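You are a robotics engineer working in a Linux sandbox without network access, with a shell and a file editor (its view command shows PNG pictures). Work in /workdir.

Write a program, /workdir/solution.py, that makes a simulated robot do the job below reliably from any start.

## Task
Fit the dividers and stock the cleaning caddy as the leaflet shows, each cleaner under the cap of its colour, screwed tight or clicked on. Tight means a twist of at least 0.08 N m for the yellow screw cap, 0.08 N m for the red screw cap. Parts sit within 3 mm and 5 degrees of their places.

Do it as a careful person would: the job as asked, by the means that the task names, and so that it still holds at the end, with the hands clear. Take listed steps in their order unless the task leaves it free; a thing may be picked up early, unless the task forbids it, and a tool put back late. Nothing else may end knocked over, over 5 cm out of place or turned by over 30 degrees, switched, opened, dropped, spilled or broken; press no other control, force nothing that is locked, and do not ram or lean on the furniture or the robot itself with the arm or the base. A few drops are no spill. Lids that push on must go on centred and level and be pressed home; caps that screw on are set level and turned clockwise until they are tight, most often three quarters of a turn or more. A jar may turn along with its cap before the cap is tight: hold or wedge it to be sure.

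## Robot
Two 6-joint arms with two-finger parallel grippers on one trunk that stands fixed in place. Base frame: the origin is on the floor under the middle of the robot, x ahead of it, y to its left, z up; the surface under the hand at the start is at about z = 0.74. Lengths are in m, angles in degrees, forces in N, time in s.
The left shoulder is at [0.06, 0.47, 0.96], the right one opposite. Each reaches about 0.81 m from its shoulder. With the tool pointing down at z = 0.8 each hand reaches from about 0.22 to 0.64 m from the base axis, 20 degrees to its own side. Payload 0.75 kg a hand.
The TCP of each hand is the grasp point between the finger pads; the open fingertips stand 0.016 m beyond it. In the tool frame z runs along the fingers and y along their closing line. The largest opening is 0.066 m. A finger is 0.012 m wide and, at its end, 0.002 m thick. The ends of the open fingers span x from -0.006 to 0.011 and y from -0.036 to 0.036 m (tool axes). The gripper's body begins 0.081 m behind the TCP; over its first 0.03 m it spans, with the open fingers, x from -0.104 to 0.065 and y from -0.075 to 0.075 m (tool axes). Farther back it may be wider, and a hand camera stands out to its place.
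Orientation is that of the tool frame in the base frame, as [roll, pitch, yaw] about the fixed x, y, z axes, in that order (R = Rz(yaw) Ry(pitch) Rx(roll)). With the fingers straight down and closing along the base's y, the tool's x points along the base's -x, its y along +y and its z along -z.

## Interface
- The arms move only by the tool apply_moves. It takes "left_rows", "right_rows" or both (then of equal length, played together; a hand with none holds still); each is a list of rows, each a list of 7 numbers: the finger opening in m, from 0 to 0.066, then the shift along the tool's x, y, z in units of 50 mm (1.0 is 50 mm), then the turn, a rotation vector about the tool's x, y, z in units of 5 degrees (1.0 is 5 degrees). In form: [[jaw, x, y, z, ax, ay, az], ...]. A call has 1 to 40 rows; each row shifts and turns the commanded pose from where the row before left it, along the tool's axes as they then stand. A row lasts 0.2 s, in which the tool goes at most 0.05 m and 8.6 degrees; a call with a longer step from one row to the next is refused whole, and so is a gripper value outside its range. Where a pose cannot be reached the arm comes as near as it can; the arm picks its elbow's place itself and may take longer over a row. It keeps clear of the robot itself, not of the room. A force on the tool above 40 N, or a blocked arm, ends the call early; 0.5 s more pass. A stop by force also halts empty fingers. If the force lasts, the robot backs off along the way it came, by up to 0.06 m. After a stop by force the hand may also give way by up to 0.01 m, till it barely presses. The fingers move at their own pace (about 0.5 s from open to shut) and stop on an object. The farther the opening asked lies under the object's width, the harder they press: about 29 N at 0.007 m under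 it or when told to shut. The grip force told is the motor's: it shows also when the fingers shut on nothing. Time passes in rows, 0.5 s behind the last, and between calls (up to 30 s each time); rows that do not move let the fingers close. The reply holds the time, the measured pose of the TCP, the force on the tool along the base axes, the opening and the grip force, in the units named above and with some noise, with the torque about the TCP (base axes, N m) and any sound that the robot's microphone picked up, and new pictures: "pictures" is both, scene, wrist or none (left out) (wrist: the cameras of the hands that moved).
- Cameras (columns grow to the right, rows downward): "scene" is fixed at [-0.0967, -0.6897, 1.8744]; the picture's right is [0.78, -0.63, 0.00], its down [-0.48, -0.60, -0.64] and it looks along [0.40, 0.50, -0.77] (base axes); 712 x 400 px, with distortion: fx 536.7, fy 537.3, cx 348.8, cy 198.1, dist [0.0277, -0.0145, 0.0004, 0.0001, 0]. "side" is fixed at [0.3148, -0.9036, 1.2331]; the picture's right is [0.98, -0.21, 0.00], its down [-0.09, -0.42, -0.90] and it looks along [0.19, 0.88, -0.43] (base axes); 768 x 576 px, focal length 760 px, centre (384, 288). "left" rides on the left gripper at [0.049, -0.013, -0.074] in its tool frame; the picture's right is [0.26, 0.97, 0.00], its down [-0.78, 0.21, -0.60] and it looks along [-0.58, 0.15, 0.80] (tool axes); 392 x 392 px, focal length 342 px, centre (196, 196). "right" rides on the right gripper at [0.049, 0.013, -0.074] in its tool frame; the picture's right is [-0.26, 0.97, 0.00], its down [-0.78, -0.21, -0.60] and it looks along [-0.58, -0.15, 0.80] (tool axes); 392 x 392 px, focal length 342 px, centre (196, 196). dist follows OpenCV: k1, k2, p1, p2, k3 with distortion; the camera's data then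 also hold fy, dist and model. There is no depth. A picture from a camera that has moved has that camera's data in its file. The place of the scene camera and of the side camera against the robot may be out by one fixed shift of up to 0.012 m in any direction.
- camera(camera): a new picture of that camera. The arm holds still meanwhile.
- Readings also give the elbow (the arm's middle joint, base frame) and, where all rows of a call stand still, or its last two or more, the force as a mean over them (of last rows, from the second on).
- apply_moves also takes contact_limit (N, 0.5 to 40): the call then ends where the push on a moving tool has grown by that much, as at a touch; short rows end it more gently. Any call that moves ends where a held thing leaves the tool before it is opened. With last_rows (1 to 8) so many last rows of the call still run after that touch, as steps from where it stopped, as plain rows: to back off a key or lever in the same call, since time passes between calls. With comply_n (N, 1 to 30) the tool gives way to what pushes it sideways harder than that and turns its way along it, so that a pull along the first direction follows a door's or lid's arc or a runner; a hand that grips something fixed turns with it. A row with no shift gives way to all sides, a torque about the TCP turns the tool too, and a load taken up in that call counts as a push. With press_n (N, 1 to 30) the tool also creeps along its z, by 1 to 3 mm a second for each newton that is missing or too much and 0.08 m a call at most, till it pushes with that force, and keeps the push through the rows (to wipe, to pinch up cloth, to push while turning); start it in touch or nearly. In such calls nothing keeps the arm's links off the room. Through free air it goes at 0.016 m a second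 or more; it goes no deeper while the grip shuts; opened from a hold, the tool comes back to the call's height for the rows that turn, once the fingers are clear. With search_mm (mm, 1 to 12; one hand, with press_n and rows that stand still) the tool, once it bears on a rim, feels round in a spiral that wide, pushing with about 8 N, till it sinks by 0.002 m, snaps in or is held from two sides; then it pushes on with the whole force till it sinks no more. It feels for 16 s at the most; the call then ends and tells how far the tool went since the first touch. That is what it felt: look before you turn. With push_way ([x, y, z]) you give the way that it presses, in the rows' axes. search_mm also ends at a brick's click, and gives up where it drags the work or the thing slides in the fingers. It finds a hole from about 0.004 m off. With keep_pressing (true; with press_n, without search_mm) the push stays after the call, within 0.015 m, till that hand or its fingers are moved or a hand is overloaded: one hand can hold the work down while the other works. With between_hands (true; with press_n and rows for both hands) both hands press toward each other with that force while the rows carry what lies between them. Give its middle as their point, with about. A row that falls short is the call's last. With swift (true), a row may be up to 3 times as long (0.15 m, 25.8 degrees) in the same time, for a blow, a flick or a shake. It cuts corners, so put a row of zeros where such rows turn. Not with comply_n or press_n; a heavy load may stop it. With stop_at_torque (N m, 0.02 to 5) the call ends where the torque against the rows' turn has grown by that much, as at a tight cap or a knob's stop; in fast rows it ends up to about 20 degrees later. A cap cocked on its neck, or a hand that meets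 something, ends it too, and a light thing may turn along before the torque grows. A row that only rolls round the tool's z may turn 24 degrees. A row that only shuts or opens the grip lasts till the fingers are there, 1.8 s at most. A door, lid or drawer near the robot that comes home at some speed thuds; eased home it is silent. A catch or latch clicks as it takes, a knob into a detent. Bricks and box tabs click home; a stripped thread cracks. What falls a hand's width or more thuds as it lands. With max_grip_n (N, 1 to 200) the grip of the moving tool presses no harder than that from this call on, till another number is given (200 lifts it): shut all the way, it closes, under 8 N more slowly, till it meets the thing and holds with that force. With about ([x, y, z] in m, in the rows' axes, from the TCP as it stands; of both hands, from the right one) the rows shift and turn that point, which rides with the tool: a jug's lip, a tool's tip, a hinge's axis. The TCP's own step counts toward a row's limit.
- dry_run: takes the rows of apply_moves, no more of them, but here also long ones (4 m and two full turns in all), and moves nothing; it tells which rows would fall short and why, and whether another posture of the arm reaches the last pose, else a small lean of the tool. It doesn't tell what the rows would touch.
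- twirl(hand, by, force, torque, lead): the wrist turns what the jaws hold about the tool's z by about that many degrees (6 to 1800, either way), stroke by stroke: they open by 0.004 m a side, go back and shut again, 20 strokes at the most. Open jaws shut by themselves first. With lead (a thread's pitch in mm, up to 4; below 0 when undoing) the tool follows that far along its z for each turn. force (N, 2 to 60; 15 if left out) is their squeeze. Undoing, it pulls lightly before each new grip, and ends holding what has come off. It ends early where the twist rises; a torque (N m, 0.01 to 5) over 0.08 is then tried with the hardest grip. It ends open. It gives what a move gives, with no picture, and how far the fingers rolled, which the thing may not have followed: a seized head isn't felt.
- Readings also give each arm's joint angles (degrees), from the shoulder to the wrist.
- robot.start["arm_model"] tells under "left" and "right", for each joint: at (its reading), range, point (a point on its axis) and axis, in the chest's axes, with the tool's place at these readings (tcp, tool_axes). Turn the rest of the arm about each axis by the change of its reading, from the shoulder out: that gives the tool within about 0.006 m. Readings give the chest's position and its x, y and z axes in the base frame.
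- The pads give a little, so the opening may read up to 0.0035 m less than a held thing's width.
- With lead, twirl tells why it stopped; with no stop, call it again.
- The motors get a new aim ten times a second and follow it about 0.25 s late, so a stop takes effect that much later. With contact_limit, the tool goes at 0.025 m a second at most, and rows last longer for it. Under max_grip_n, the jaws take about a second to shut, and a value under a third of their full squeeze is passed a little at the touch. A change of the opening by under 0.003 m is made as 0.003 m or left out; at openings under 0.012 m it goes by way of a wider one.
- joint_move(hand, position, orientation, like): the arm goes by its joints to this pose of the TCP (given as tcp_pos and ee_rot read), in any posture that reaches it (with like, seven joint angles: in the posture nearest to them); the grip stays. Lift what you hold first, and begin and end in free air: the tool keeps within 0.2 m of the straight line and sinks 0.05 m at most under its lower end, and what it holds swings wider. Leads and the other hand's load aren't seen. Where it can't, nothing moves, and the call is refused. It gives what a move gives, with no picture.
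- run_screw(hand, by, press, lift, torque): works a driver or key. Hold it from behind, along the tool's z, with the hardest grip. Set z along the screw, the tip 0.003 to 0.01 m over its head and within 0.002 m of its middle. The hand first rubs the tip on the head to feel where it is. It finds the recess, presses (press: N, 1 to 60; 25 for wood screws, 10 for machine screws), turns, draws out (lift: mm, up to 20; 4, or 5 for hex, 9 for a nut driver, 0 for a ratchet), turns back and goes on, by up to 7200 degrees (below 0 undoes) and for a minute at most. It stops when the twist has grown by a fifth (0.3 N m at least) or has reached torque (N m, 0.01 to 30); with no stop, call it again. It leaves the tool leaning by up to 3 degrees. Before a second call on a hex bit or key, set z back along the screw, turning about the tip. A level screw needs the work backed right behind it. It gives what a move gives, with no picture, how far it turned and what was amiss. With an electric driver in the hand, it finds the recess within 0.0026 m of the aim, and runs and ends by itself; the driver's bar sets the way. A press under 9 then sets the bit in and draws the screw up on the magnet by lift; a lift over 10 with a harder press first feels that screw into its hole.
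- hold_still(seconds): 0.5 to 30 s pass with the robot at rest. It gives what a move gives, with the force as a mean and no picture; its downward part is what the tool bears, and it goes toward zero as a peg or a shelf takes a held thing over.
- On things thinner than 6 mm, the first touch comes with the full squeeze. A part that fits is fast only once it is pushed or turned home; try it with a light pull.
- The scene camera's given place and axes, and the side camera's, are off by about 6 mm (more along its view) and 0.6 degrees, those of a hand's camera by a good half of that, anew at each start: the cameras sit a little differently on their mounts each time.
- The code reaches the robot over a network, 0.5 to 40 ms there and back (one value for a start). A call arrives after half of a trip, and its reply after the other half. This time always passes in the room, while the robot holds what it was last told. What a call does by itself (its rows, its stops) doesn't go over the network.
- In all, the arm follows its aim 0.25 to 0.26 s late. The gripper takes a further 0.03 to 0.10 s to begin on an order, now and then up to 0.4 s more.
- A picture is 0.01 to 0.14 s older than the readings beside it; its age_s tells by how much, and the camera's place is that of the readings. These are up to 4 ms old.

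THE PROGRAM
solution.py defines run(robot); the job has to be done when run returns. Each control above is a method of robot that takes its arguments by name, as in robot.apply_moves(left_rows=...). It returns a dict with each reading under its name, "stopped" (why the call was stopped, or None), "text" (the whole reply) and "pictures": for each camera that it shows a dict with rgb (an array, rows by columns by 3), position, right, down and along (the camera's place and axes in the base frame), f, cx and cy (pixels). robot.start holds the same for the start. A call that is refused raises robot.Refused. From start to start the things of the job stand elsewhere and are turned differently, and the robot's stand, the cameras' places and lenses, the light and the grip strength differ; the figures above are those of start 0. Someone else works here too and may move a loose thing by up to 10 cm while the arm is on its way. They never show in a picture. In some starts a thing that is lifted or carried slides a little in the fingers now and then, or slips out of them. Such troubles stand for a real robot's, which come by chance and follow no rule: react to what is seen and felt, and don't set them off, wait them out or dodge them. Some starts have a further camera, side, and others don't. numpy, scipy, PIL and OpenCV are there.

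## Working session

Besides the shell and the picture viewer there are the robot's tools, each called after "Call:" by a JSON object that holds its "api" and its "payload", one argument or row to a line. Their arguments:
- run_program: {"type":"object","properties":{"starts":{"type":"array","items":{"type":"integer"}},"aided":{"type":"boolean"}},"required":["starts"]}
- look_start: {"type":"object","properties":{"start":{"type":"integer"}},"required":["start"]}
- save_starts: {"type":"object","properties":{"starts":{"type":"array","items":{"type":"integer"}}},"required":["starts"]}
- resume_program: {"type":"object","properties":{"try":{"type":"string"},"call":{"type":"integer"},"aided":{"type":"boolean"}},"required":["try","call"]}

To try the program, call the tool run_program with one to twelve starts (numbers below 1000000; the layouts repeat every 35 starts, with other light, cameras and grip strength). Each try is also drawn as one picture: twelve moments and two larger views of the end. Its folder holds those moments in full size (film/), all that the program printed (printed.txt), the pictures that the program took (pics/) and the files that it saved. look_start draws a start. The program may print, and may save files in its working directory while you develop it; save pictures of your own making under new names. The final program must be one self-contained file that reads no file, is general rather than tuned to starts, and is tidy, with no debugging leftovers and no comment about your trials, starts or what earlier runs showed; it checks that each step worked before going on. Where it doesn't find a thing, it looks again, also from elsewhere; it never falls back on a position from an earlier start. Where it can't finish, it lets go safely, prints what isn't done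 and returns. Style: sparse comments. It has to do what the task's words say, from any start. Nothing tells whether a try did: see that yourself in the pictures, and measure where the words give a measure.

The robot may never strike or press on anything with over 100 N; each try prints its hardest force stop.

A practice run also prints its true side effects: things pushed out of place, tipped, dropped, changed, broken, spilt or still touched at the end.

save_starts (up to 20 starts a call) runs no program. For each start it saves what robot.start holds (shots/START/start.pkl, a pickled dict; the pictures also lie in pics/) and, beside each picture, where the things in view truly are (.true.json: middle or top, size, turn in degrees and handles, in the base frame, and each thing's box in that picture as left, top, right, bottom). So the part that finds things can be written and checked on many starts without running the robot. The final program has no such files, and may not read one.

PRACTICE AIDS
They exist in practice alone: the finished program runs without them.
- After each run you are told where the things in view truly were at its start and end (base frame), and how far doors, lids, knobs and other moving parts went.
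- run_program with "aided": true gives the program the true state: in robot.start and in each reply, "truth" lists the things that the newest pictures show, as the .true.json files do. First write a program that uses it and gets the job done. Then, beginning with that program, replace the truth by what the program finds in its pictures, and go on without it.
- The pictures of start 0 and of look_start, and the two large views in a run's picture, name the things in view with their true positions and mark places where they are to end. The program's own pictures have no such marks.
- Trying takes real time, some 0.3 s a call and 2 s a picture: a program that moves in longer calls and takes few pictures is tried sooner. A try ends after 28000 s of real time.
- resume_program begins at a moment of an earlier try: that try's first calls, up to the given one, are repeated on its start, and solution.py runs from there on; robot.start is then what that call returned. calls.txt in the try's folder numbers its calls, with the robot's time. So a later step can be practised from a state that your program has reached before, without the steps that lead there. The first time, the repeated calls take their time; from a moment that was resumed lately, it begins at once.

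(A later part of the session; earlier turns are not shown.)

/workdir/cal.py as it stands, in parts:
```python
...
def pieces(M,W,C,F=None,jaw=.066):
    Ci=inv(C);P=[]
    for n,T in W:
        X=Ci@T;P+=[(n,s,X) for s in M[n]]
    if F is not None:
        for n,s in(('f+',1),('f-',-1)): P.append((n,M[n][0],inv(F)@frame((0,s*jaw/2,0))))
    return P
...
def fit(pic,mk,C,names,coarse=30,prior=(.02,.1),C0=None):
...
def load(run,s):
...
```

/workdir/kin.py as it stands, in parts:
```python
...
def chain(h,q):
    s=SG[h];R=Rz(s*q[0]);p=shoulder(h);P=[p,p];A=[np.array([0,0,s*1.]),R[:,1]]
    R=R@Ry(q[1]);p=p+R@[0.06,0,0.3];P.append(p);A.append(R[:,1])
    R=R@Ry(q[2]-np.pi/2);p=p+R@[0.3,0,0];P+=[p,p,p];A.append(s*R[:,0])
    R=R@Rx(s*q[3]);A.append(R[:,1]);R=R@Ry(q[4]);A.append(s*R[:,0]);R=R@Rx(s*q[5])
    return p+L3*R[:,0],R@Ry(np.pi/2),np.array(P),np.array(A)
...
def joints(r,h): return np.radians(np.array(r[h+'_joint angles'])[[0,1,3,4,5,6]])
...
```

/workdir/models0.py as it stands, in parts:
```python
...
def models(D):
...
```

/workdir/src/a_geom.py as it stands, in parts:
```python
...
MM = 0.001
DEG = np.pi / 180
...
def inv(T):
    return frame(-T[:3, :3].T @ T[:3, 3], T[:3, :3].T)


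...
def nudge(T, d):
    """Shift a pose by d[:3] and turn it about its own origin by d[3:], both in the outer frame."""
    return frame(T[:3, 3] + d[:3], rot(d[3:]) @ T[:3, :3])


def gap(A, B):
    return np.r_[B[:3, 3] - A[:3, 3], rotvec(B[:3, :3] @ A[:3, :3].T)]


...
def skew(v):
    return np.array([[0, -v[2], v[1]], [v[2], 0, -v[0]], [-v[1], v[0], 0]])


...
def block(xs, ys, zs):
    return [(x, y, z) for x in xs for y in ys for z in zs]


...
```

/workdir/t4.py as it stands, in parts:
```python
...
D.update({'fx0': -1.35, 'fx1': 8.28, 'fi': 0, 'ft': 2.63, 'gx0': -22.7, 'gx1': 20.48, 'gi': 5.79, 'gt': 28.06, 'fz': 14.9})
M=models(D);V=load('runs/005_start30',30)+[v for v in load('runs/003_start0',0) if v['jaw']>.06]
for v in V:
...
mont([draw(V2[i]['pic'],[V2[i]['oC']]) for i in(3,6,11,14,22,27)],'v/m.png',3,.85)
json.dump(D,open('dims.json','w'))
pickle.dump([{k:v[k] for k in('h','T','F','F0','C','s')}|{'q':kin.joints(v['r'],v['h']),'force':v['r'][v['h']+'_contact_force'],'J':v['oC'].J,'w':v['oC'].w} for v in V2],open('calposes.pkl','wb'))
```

View /workdir/v/m.png

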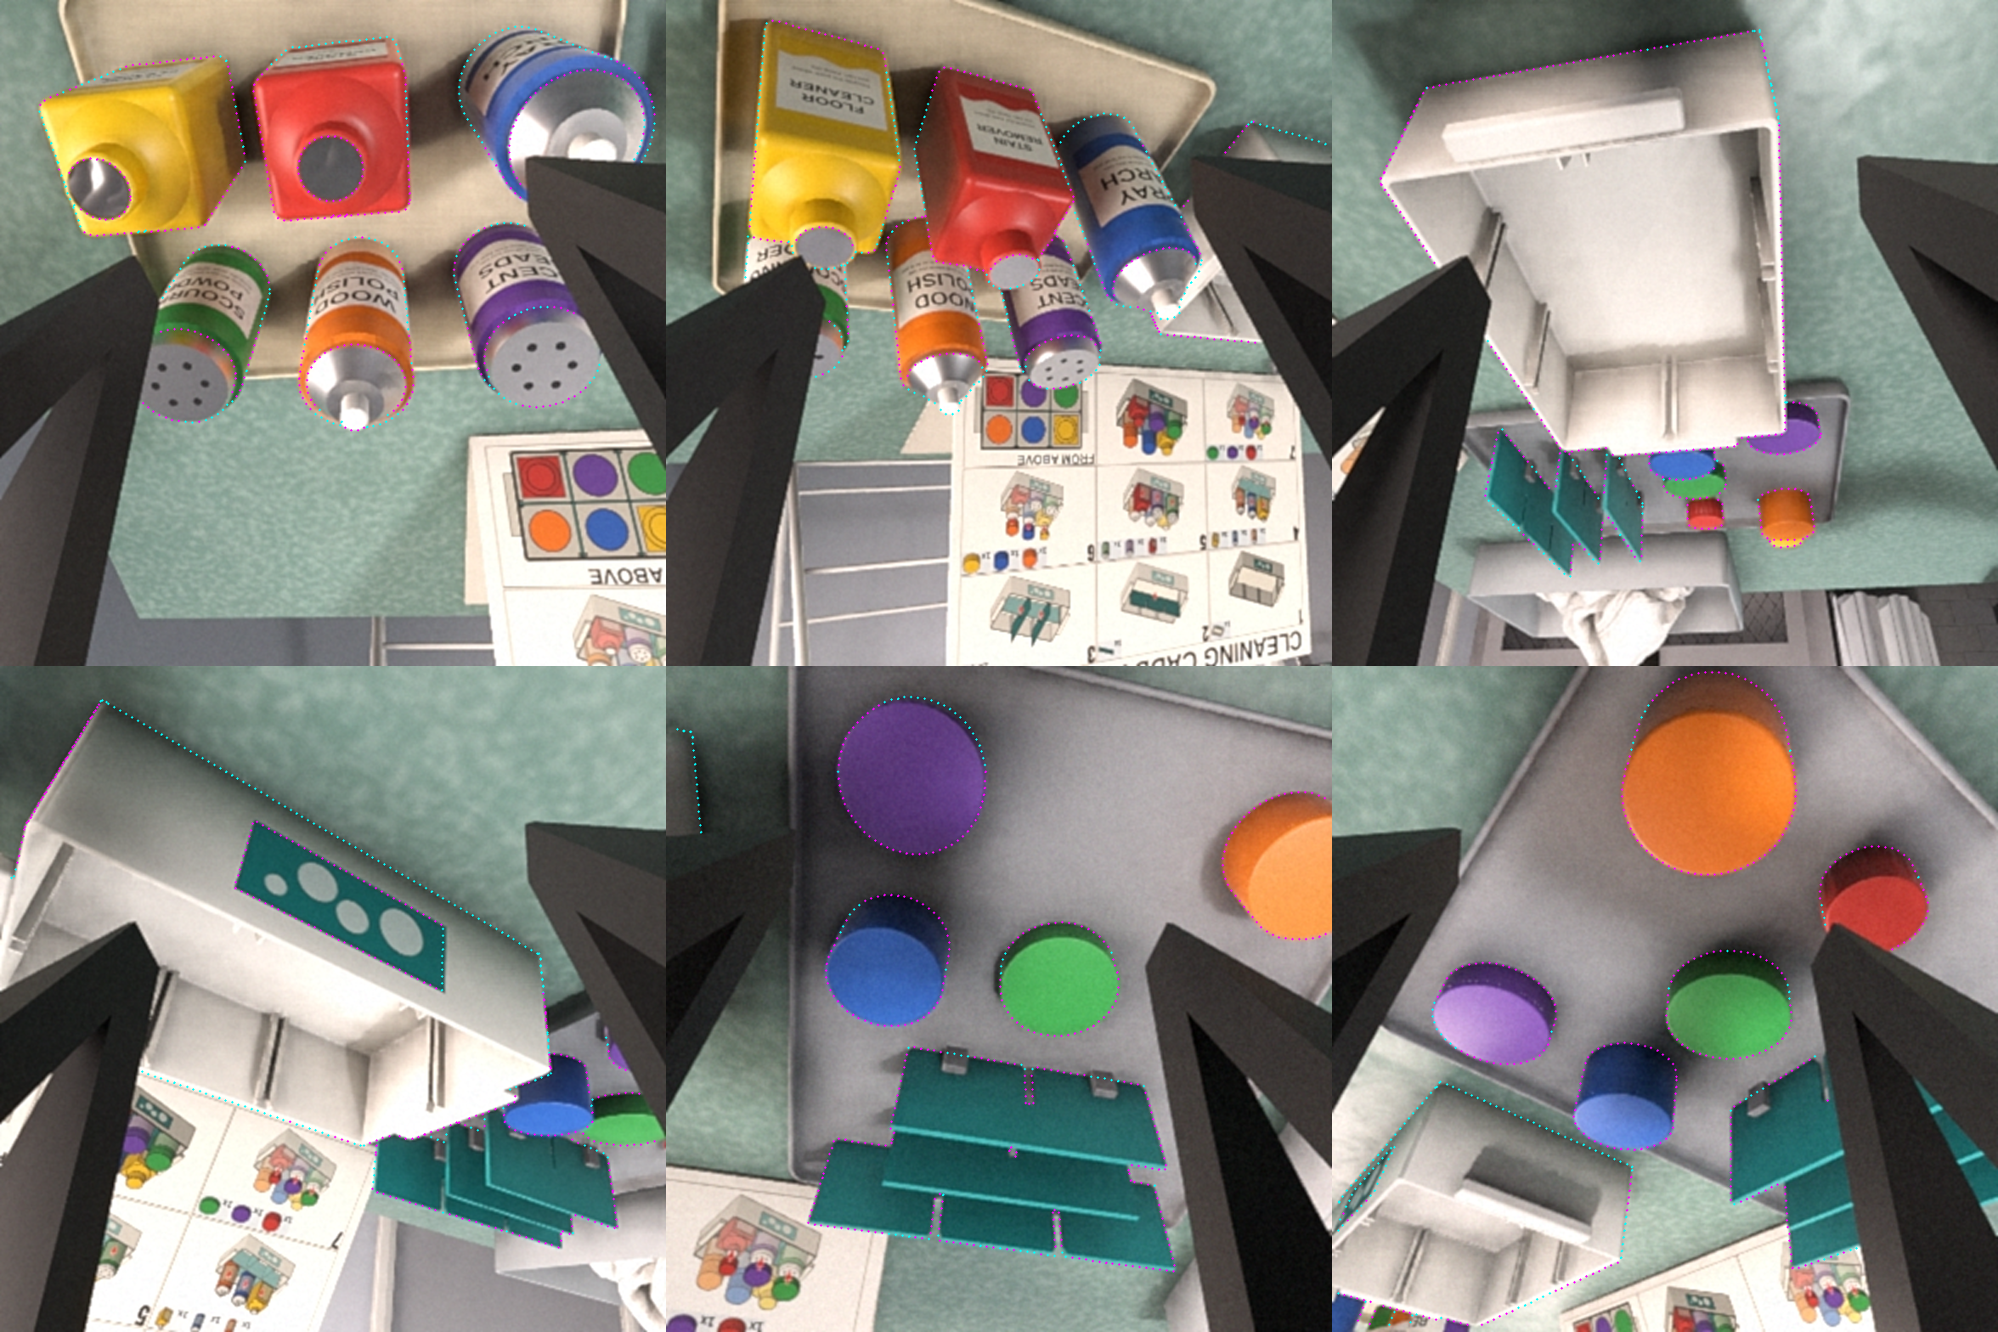

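```bash
cd /workdir
cat > t5.py <<'E'
from cal import *
import json
D=json.load(open('dims.json'));M=models(D)
V=load('runs/005_start30',30);names={n for n,T in V[0]['W']};out=[]
mount={'left':[2.41,4.41,-4.07,-0.08,0.14,-0.20],'right':[-1.07,-0.27,1.22,0,0.08,0.03]}
for v in V:
    F=nudge(v['F'],np.array(mount[v['h']])*np.repeat([MM,DEG],3))
    C,o,sd=fit(v['pic'],lambda C:pieces(M,v['W'],C,F),v['pic'].given,names)
    out.append(dict(h=v['h'],T=v['T'],F=F,C=C,q=kin.joints(v['r'],v['h']),f=v['r'][v['h']+'_contact_force'],H=o.J.T@(o.J*o.w[:,None])))
pickle.dump(out,open('calposes.pkl','wb'))
E
python3 t5.py; cat > t6.py <<'E'
from cal import *
O=pickle.load(open('calposes.pkl','rb'));U=np.repeat([MM,DEG],3)
def cols(o):
    h=o['h'];p,R,P,A=kin.chain(h,o['q']);J=np.vstack([np.cross(A,p-P).T,A.T]);B={}
    B['off']=J*DEG
    B['rotoff']=J*DEG*np.array([0,0,0,1,1,1])[:,None]
    masses=[((P[1]+P[2])/2,.8,1),((P[2]+P[3])/2,.6,2),(P[3]+.08*R[:,2],.7,5)]
    tau=np.array([sum(A[j]@np.cross(c-P[j],[0,0,-9.8*m]) for c,m,k in masses if k>=j) for j in range(6)])
    B['sag']=(J*tau*DEG)[:,1:5]
    B['base']=np.diag(U)[:,:3]
    B['brot']=np.vstack([-skew(p-P[0]),np.eye(3)])*DEG
    B['mountp']=np.vstack([R,np.zeros((3,3))])*MM
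    B['mountr']=np.vstack([np.zeros((3,3)),R])*DEG
    B['sgn']=(J*np.sign(tau)*DEG)[:,3:5]
    t=J[:3].T@o['f'];B['fr']=(J*np.tanh(t)*DEG)[:,:5]
    return B
for h in('right','left'):
    S=[o for o in O if o['h']==h]
    E=np.array([gap(o['T'],o['C']@inv(o['F'])) for o in S])
    Ws=[]
    for o in S:
        Rc=o['C'][:3,:3];r=o['C'][:3,3]-o['T'][:3,3];G=np.block([[Rc.T,-Rc.T@skew(r)],[np.zeros((3,3)),Rc.T]])
        cov=np.linalg.inv(G.T@o['H']@G/.3**2/8)+np.diag((U*[.2,.2,.2,.03,.03,.03])**2);Ws.append(np.linalg.cholesky(np.linalg.inv(cov)).T)
    if 1:
        for o,e in zip(S,E): print(np.degrees(o['q']).round(),e/U)
    for use in('off','off sag','off mountp mountr','off sag mountp mountr','off base brot mountp mountr','off sag base brot mountp mountr','off sag sgn base brot mountp mountr','off sag fr base brot mountp mountr','rotoff base mountp mountr'):
        As=[np.hstack([cols(o)[k] for k in use.split()]) for o in S];A=np.vstack([W@a for W,a in zip(Ws,As)]);b=np.concatenate([W@e for W,e in zip(Ws,E)])
        x=np.linalg.solve(A.T@A+np.eye(A.shape[1])/5**2,A.T@b);r=np.array([(e-a@x)/U for a,e in zip(As,E)])
        print(h,use,'chi %.2f'%np.sqrt(np.mean((b-A@x)**2)),np.sqrt((r**2).mean(0)));print('      ',x)
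E
python3 t6.py
```

```text
[ 50.00   5.00  83.00   0.00  92.00  50.00] [  0.57   1.19  -0.53   0.11   0.06   5.00]
[ 44.00  22.00  73.00 -27.00  89.00  94.00] [  0.14  -0.32  -1.65  -1.24   1.59   4.64]
[ 15.00  19.00  81.00  -1.00  85.00  11.00] [ -0.18   0.16  -2.62   0.31  -0.15   4.98]
[ 18.00  15.00  90.00 -13.00  84.00 -10.00] [ -0.15   0.00  -2.26   0.32   1.12   4.77]
[  1.00  -9.00 119.00   4.00  57.00 -44.00] [  0.05   0.17  -1.99  -1.12  -0.43   4.80]
[ -7.00 -10.00 122.00  21.00  59.00 -47.00] [  0.12   0.57  -2.62  -1.18  -1.55   4.61]
[-15.00  -3.00 112.00  14.00  64.00 -81.00] [ -0.12  -0.12  -2.96  -0.91  -1.08   4.73]
[ -0.00  12.00  84.00   1.00  86.00 -80.00] [  0.31  -0.33  -2.39   0.07  -0.23   5.05]
[ 37.00  46.00  53.00  -1.00  84.00 -53.00] [  0.62   0.78  -1.66   0.01   0.12   5.09]
[ 45.00  45.00  53.00 -21.00  82.00 -46.00] [  0.80   0.68  -2.04  -1.35   1.10   4.88]
[ 23.00  22.00  90.00  15.00  60.00 -74.00] [  1.19   0.50  -1.37  -0.40  -1.28   4.97]
[ 37.00  56.00  30.00   4.00 101.00 -42.00] [  0.44   0.67  -2.00   0.60   0.01   5.05]
[ 32.00  31.00  67.00  11.00  88.00 -33.00] [  0.59   1.20  -2.20   0.88  -0.74   5.00]
[ 52.00  17.00 108.00 -20.00  39.00  22.00] [ -0.22   0.86  -3.26  -1.67  -0.91   4.81]
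[ 44.00  50.00  37.00  -2.00 101.00  43.00] [  1.99   1.83  -0.69   0.16   1.01   4.76]
[ 57.00  27.00  83.00 -17.00  52.00  75.00] [ -0.47  -0.47  -1.06  -1.79  -0.98   4.71]
[ 46.00  49.00  39.00   2.00  88.00  75.00] [  1.53  -0.16  -1.64   0.03  -0.37   5.04]
right off chi 1.83 [  0.60   0.67   0.84   0.09   0.21   0.11]
       [  0.02   0.12   0.18  -0.09  -0.38  -5.01]
right off sag chi 1.74 [  0.66   0.63   0.75   0.10   0.21   0.11]
       [  0.02   0.33  -0.10  -0.08  -0.37  -5.02  -0.03   0.08  -0.29  -0.27]
right off mountp mountr chi 1.59 [  0.65   0.66   0.79   0.11   0.20   0.11]
       [  0.02  -0.04   0.22  -0.10  -0.34  -2.51  -0.26  -0.06   1.40  -0.04   0.00  -2.51]
right off sag mountp mountr chi 1.57 [  0.67   0.64   0.76   0.11   0.21   0.11]
       [  0.02   0.05   0.21  -0.10  -0.31  -2.51  -0.01  -0.01   0.09   0.04  -0.23  -0.04   1.41  -0.04  -0.01  -2.51]
right off base brot mountp mountr chi 1.37 [  0.63   0.62   0.83   0.10   0.22   0.10]
       [ -0.01   0.20   0.07  -0.10  -0.23  -2.53  -0.75   0.18  -2.76   0.12  -0.31  -0.01  -0.47  -0.22   0.24  -0.08   0.09  -2.53]
right off sag base brot mountp mountr chi 1.35 [  0.61   0.63   0.84   0.10   0.23   0.10]
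       [ -0.01   0.27   0.13  -0.08  -0.20  -2.54  -0.01  -0.04  -0.20  -0.35  -0.84   0.22  -3.47   0.08  -0.31  -0.01  -0.50  -0.26  -0.43  -0.09   0.08  -2.54]
right off sag sgn base brot mountp mountr chi 1.35 [  0.61   0.62   0.84   0.10   0.22   0.10]
       [ -0.01   0.27   0.15  -0.09  -0.21  -2.54  -0.01  -0.04  -0.24  -0.31   0.01  -0.00  -0.83   0.22  -3.42   0.09  -0.31  -0.01  -0.50  -0.26  -0.40  -0.09   0.08  -2.54]
right off sag fr base brot mountp mountr chi 1.30 [  0.61   0.61   0.85   0.10   0.23   0.10]
       [ -0.01   0.36  -0.04  -0.08  -0.22  -2.53  -0.03   0.03  -0.20  -0.58  -0.07   0.05   0.01   0.08  -0.04  -0.80   0.27  -3.35   0.07  -0.32  -0.01  -0.38  -0.29  -0.54  -0.10   0.06  -2.53]
right rotoff base mountp mountr chi 1.59 [  0.66   0.65   0.79   0.10   0.21   0.11]
       [  0.04   0.01   0.01  -0.14  -0.16  -2.50   0.34   0.23  -2.16  -0.06  -0.10   0.08  -0.07  -0.03  -2.50]
[ 53.00  19.00  71.00   0.00  91.00  52.00] [  4.37   1.36  -0.99   2.97  -2.57  -1.12]
[ 50.00  46.00  60.00 -14.00  79.00  89.00] [  3.93  -1.36   1.28   3.14  -2.41  -1.84]
[ 30.00  48.00  46.00  13.00  88.00  67.00] [  0.55   0.27  -5.09   3.83  -1.27  -1.44]
[ 30.00  59.00  32.00  10.00  99.00  56.00] [  0.19   0.31  -4.14   3.88  -1.22  -1.21]
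[ 34.00  48.00  53.00  10.00  86.00  43.00] [  0.99   0.69  -4.09   3.70  -1.38  -1.91]
[ 41.00  34.00  69.00   6.00  76.00  38.00] [  1.84   0.96  -3.17   3.34  -1.82  -2.13]
[ 42.00  34.00  56.00   2.00  92.00  41.00] [  2.94   0.93  -1.85   3.33  -1.97  -1.10]
[ 36.00  37.00  56.00   3.00  97.00  11.00] [  2.52   0.81  -2.22   3.78  -1.57  -1.29]
[ 36.00  45.00  41.00   4.00 109.00   8.00] [  1.87  -0.15  -2.04   3.83  -1.54  -0.74]
[ 38.00  28.00  68.00  -9.00  92.00 -20.00] [  4.17  -0.70   0.67   3.97  -1.71  -1.26]
[ 25.00  18.00 104.00  14.00  51.00 -47.00] [ -0.52  -0.97  -4.33   3.53  -0.66  -3.42]
[ 13.00  17.00 113.00  43.00  48.00 -88.00] [ -5.92  -4.55  -6.36   3.07   0.00  -4.05]
[ 19.00  30.00  83.00  16.00  64.00 -96.00] [ -1.61  -0.93  -5.16   3.93  -0.43  -2.78]
[ 40.00  42.00  51.00  16.00  79.00 -36.00] [  1.47  -1.01  -6.46   3.75  -1.65  -1.57]
[ 49.00  42.00  54.00  12.00  71.00 -21.00] [  1.55   1.64  -4.07   3.42  -2.00  -1.79]
[ 49.00  37.00  58.00   9.00  76.00 -20.00] [  2.41  -1.02  -4.77   3.45  -2.26  -1.54]
[ 53.00  36.00  64.00  -3.00  64.00   2.00] [  2.04  -2.86  -2.07   3.34  -2.48  -1.59]
left off chi 3.11 [  1.42   1.02   0.97   0.20   0.27   0.07]
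       [  1.40   1.00  -1.27  -4.13   0.99   0.40]
left off sag chi 2.81 [  1.28   0.99   0.75   0.20   0.23   0.08]
       [  1.36   1.79  -1.25  -4.07   1.22   0.38  -0.10  -0.11   0.03   0.53]
left off mountp mountr chi 2.35 [  1.26   0.95   0.63   0.13   0.20   0.07]
       [  1.34   0.75  -1.00  -4.09   0.85   0.19  -1.10  -0.78   0.17  -0.07   0.36  -0.19]
left off sag mountp mountr chi 2.16 [  1.21   0.94   0.44   0.13   0.19   0.07]
       [  1.33   1.39  -1.07  -4.05   1.00   0.18  -0.07  -0.05  -0.11   0.35  -1.00  -0.69  -0.01  -0.09   0.33  -0.18]
left off base brot mountp mountr chi 1.23 [  0.31   0.80   0.47   0.09   0.10   0.05]
       [  0.53   0.19  -0.29  -3.97   0.87   0.02   1.44  -4.52  -0.59   0.18   0.00  -0.53  -0.12   0.20   0.07   0.08   0.15  -0.02]
left off sag base brot mountp mountr chi 1.22 [  0.33   0.81   0.46   0.10   0.11   0.05]
       [  0.53   0.40  -0.54  -3.98   0.83   0.02  -0.02   0.08   0.17   0.10   1.31  -4.37   0.32   0.12  -0.01  -0.53  -0.12   0.14   0.54   0.07   0.15  -0.02]
left off sag sgn base brot mountp mountr chi 1.21 [  0.34   0.81   0.46   0.10   0.11   0.05]
       [  0.53   0.40  -0.55  -3.98   0.83   0.02  -0.02   0.09   0.33  -0.03  -0.02   0.01   1.34  -4.33   0.23   0.12  -0.01  -0.53  -0.14   0.15   0.51   0.06   0.14  -0.02]
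left off sag fr base brot mountp mountr chi 1.21 [  0.34   0.81   0.45   0.10   0.11   0.05]
       [  0.52   0.40  -0.62  -3.99   0.82   0.01  -0.02   0.11   0.17   0.11   0.01   0.01  -0.02  -0.05   0.02   1.24  -4.43   0.37   0.12  -0.00  -0.52  -0.11   0.12   0.57   0.07   0.15  -0.01]
left rotoff base mountp mountr chi 4.42 [  2.30   1.74   2.39   0.45   0.44   0.16]
       [  2.72   0.11   0.11  -4.42   0.60   0.94   0.80  -0.05  -1.54  -0.70  -1.19   2.39  -0.02   0.03  -0.94]
```

```bash
cd /workdir && ls && cat src/a_geom.py && cat src/c_pic.py
```

```text
__pycache__
cal.py
calposes.pkl
cams.py
dev.py
dims.json
kin.py
models0.py
mont.py
pics
runs
shots
solution.py
src
start0
t1.py
t2.py
t3.py
t4.py
t5.py
t6.py
top.py
truth.py
v
views.py
import numpy as np
import cv2
from scipy.spatial import ConvexHull
from scipy.spatial.transform import Rotation

MM = 0.001
DEG = np.pi / 180
UP = np.array([0.0, 0.0, 1.0])
TABLE = 0.74


def rot(v):
    return cv2.Rodrigues(np.asarray(v, float))[0]


def rotvec(R):
    return Rotation.from_matrix(R).as_rotvec()


def frame(p=(0, 0, 0), R=None):
    T = np.eye(4)
    T[:3, 3] = p
    if R is not None:
        T[:3, :3] = R
    return T


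def standing(x, y, z, yaw=0.0):
    return frame((x, y, z), rot(UP * yaw))


def inv(T):
    return frame(-T[:3, :3].T @ T[:3, 3], T[:3, :3].T)


def carry(T, X):
    return np.asarray(X) @ T[:3, :3].T + T[:3, 3]


def nudge(T, d):
    """Shift a pose by d[:3] and turn it about its own origin by d[3:], both in the outer frame."""
    return frame(T[:3, 3] + d[:3], rot(d[3:]) @ T[:3, :3])


def gap(A, B):
    return np.r_[B[:3, 3] - A[:3, 3], rotvec(B[:3, :3] @ A[:3, :3].T)]


def heading(T):
    return np.arctan2(T[1, 0] - T[0, 1], T[0, 0] + T[1, 1])


def tilt(T):
    return np.arccos(np.clip(abs(T[2, 2]), 0, 1))


def wrap(a, period=2 * np.pi):
    return (a + period / 2) % period - period / 2


def norm(v):
    return float(np.linalg.norm(v))


def skew(v):
    return np.array([[0, -v[2], v[1]], [v[2], 0, -v[0]], [-v[1], v[0], 0]])


class Solid:
    """A convex piece of a thing: its corners in mm, its paint, and whether its outline is measured."""

    def __init__(self, corners, paint, traced=True):
        self.verts = np.asarray(corners, float) * MM
        self.paint, self.traced = paint, traced
        planes = ConvexHull(self.verts).equations
        self.planes = planes[np.unique(planes.round(6), axis=0, return_index=True)[1]]
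        self.centre = (self.verts.min(0) + self.verts.max(0)) / 2
        self.radius = np.linalg.norm(self.verts - self.centre, axis=1).max()

    def hit(self, origin, rays):
        t = np.full(len(rays), np.inf)
        to = self.centre - origin
        near = np.flatnonzero(to @ to - (rays @ to) ** 2 < self.radius ** 2)
        if len(near):
            slope = rays[near] @ self.planes[:, :3].T
            slope[slope == 0] = 1e-12
            cross = -(self.planes[:, :3] @ origin + self.planes[:, 3]) / slope
            enter = np.where(slope < 0, cross, -np.inf).max(1)
            leave = np.where(slope > 0, cross, np.inf).min(1)
            ok = (enter < leave) & (enter > 0)
            t[near[ok]] = enter[ok]
        return t


def block(xs, ys, zs):
    return [(x, y, z) for x in xs for y in ys for z in zs]


def lathe(*rings):
    a = np.arange(40) * np.pi / 20
    return np.vstack([np.c_[r * np.cos(a), r * np.sin(a), np.full(40, z)] for r, z in rings])


def rounded(half, radius, z):
    a = np.concatenate([(k + np.linspace(0, 1, 4)) * np.pi / 2 for k in range(4)])
    side = np.repeat([(1, 1), (-1, 1), (-1, -1), (1, -1)], 4, axis=0)
    return np.c_[side * (np.asarray(half) - radius) + radius * np.c_[np.cos(a), np.sin(a)], np.full(16, z)]
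HUES = {"red": (0, 13), "orange": (24, 12), "yellow": (49, 14), "green": (124, 22),
        "teal": (180, 17), "blue": (218, 19), "purple": (272, 28)}
TABLE_TINT = np.array([0.76, 1.0, 0.92])
OPPONENT = np.array([[0.23, 0.23, 0.23], [0.707, -0.707, 0.0], [0.408, 0.408, -0.816]], np.float32)


def ramp(x, lo, hi):
    return np.clip((x - lo) / (hi - lo), 0, 1)


def table_gains(rgb):
    """Gains that give the green table top its usual tint, or None if little of it shows."""
    px = cv2.blur(rgb, (5, 5))[::4, ::4].reshape(-1, 3).astype(float)
    px = px[(px[:, 1] > 60) & (px.max(1) < 235)]
    red, blue = px[:, 0] / px[:, 1], px[:, 2] / px[:, 1]
    px = px[(red > 0.55) & (red < 0.92) & (blue > 0.76) & (blue < 1.14) & (blue > red)]
    if len(px) < 400:
        return None
    return TABLE_TINT / np.median(px / px[:, 1:2], axis=0)


class Picture:
    def __init__(self, data, gains):
        self.rgb = data["rgb"]
        self.size = np.array(self.rgb.shape[1::-1])
        self.focal = np.array([data["f"], data.get("fy", data["f"])])
        self.middle = np.array([data["cx"], data["cy"]]) - 0.5
        self.dist = np.asarray(data.get("dist", np.zeros(5)), float)
        axes = np.linalg.svd(np.c_[data["right"], data["down"], data["along"]])
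        self.given = frame(data["position"], axes[0] @ axes[2])
        img = cv2.GaussianBlur(self.rgb.astype(np.float32), (0, 0), 0.7)
        self.colour = img @ OPPONENT.T
        # clipped highlights stay white
        img = img * (1 + (gains - 1) * ramp(img.min(2), 250, 215)[..., None]).astype(np.float32)
        hue, sat, val = cv2.split(cv2.cvtColor(img / 255, cv2.COLOR_RGB2HSV))
        self.paint = {}
        for name, (centre, width) in HUES.items():
            least = 0.42 if name in ("teal", "green") else 0.28
            near = ramp(np.abs(wrap(hue - centre, 360)), width * 1.4, width * 0.8)
            self.paint[name] = near * ramp(sat, least - 0.1, least + 0.12) * ramp(sat * val, 0.03, 0.09)
        warmth = img[..., 0] / (img[..., 1] + 1)
        self.paint["white"] = ramp(warmth, 0.8, 0.96) * ramp(sat, 0.3, 0.2) * ramp(val, 0.12, 0.3)
        self.paint["metal"] = self.paint["white"] * 0.6
        self.paint["dark"] = ramp(val, 0.55, 0.15) * ramp(sat * val, 0.16, 0.08)

    def project(self, Q):
        xy = Q[:, :2] / Q[:, 2:]
        if self.dist.any():
            k1, k2, p1, p2, k3 = self.dist
            x, y = xy.T
            r = np.minimum(x * x + y * y, 1.5)
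            s = 1 + r * (k1 + r * (k2 + r * k3))
            xy = np.c_[x * s + 2 * p1 * x * y + p2 * (r + 2 * x * x), y * s + p1 * (r + 2 * y * y) + 2 * p2 * x * y]
        return xy * self.focal + self.middle

    def rays(self, uv):
        xy = (np.asarray(uv, float).reshape(-1, 2) - self.middle) / self.focal
        if self.dist.any():
            xy = cv2.undistortPoints(xy[:, None], np.eye(3), self.dist)[:, 0]
        d = np.c_[xy, np.ones(len(xy))]
        return d / np.linalg.norm(d, axis=1, keepdims=True)

    def inside(self, uv, margin=3):
        return ((uv > margin) & (uv < self.size - 1 - margin)).all(-1)


def sample(img, uv):
    shape = uv.shape[:-1]
    flat = uv.reshape(-1, uv.shape[-2], 2).astype(np.float32)
    out = cv2.remap(img, flat, None, cv2.INTER_LINEAR, borderMode=cv2.BORDER_REPLICATE)
    return out.reshape(shape + img.shape[2:])


def cast(pieces, rays):
    """The nearest piece along each camera ray (-1 for none); pieces are (name, solid, pose in the camera)."""
    depth, which = np.full(len(rays), np.inf), np.full(len(rays), -1)
    last = None
    for k, (name, solid, T) in enumerate(pieces):
        if T is not last:
            origin, local, last = inv(T)[:3, 3], rays @ T[:3, :3], T
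        t = solid.hit(origin, local)
        closer = t < depth
        depth[closer], which[closer] = t[closer], k
    return which, depth


class Outline:
    """Points on the visible borders between paints, as a camera should see them."""

    def __init__(self, pic, pieces, names, spacing=4.0):
        points, owner, normals, links = [], [], [], []
        for k, (name, solid, T) in enumerate(pieces):
            Q = carry(T, solid.verts)
            if name not in names or not solid.traced or Q[:, 2].min() < 0.008:
                continue
            uv = pic.project(Q)
            if (uv.max(0) < 0).any() or (uv.min(0) > pic.size).any():
                continue
            a = cv2.convexHull(uv.astype(np.float32), returnPoints=False)[:, 0]
            b = np.roll(a, -1)
            side = uv[b] - uv[a]
            length = np.linalg.norm(side, axis=1) + 1e-9
            ends = np.cumsum(length)
            s = np.arange(spacing / 2, min(ends[-1], 6000), spacing)
            e = np.searchsorted(ends, s)
            f = 1 - (ends[e] - s) / length[e]
            f = (f / Q[b[e], 2] / (f / Q[b[e], 2] + (1 - f) / Q[a[e], 2]))[:, None]
            n = side[e, ::-1] * [1, -1] / length[e, None]
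            n *= np.sign(((uv[a[e]] - uv.mean(0)) * n).sum(1))[:, None]
            points.append(carry(T, solid.verts[a[e]] * (1 - f) + solid.verts[b[e]] * f))
            normals.append(n)
            owner.append(np.full(len(s), k))
            links.append(np.c_[a[e], b[e], f])
        self.Q, self.normal = np.vstack(points + [np.zeros((0, 3))]), np.vstack(normals + [np.zeros((0, 2))])
        self.owner = np.concatenate(owner + [np.zeros(0, int)])
        self.links = np.vstack(links + [np.zeros((0, 3))])
        self.uv = pic.project(self.Q)
        self.keep(pic.inside(self.uv))
        paints = np.array([p[1].paint for p in pieces] + ["none"])
        bodies = np.array([p[0] for p in pieces] + [""])
        offsets = np.array([-0.7, 0.7, 3.0, -3.0])[:, None, None]
        seen = np.zeros((4, 0), int)
        if len(self.uv):
            seen = cast(pieces, pic.rays(self.uv + offsets * self.normal))[0].reshape(4, -1)
        self.name, self.inner, self.outer = bodies[self.owner], paints[self.owner], paints[seen[1]]
        depth = cast(pieces, self.Q / np.linalg.norm(self.Q, axis=1, keepdims=True))[1]
        free = np.linalg.norm(self.Q, axis=1) < depth + 1.5 * MM
        clear = (paints[seen[2]] == self.outer) & ((paints[seen[3]] != "dark") | (self.inner == "dark"))
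        self.keep((bodies[seen[0]] == self.name) & (paints[seen[0]] == self.inner) & (self.outer != self.inner)
                  & (self.outer != "dark") & free & clear)
        self.X = np.zeros_like(self.Q)
        for k in np.unique(self.owner):
            self.X[self.owner == k] = carry(inv(pieces[k][2]), self.Q[self.owner == k])

    def keep(self, mask):
        for key, value in list(vars(self).items()):
            setattr(self, key, value[mask])

    def strength(self, pic, shift, reach):
        """How much each place along the normals looks like the expected border; also the colour slope there."""
        steps = np.arange(-reach - 4, reach + 5)
        line = (self.uv + shift)[:, None] + steps[:, None] * self.normal[:, None]
        along = self.normal[:, None, ::-1] * [1, -1]
        colour = sum(sample(pic.colour, line + k * along) for k in (-1.2, 0, 1.2)) / 3
        slope = np.linalg.norm(colour[:, 2:] - colour[:, :-2], axis=2)[:, 2:-2] / 2
        paint = np.zeros(line.shape[:2], np.float32)
        for names, sign in ((self.inner, 1), (self.outer, -1)):
            for name in set(names) - {"none"}:
                rows = names == name
                weight = 0.3 if name in ("white", "metal") and sign < 0 else 1
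                paint[rows] += sign * weight * sample(pic.paint[name], line[rows])
        n = paint.shape[1]
        step = sum(paint[:, 4 - k:n - 4 - k] - paint[:, 4 + k:n - 4 + k] for k in (1, 2, 3)) / 3
        return np.clip(step, 0, 1) * pic.inside(line[:, 4:-4], 1), slope

    def search(self, pic, reach):
        """The two likeliest borders on each normal: their offsets in pixels and their weights."""
        step, slope = self.strength(pic, 0, reach)
        left, mid, right = slope[:, :-2], slope[:, 1:-1], slope[:, 2:]
        score = ((mid >= left) & (mid > right)) * ramp(step, 0.05, 0.6) * mid / (mid + 4) * ramp(mid, 1.0, 2.5)
        offset = np.arange(-reach, reach + 1) + 0.5 * (left - right) / np.minimum(left - 2 * mid + right, -1e-6)
        best = np.argsort(-score, axis=1)[:, :2]
        return np.take_along_axis(offset, best, 1), np.take_along_axis(score, best, 1)

    def best_shift(self, pic, reach, rows=slice(None)):
        """The shift of the whole outline, up to reach pixels, that suits the picture best."""
        wide = int(reach * 1.42) + 1
        grid = np.arange(-reach, reach + 1, 1 + reach // 15)
        shifts = np.stack(np.meshgrid(grid, grid), -1).reshape(-1, 2)
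        step = self.strength(pic, 0, wide)[0][rows]
        index = np.rint(self.normal[rows] @ shifts.T).astype(int) + wide
        score = np.take_along_axis(step, index, 1).mean(0) * (1 - 0.15 * (shifts ** 2).sum(1) / reach ** 2)
        return shifts[score.argmax()].astype(float), float(score.max())
```

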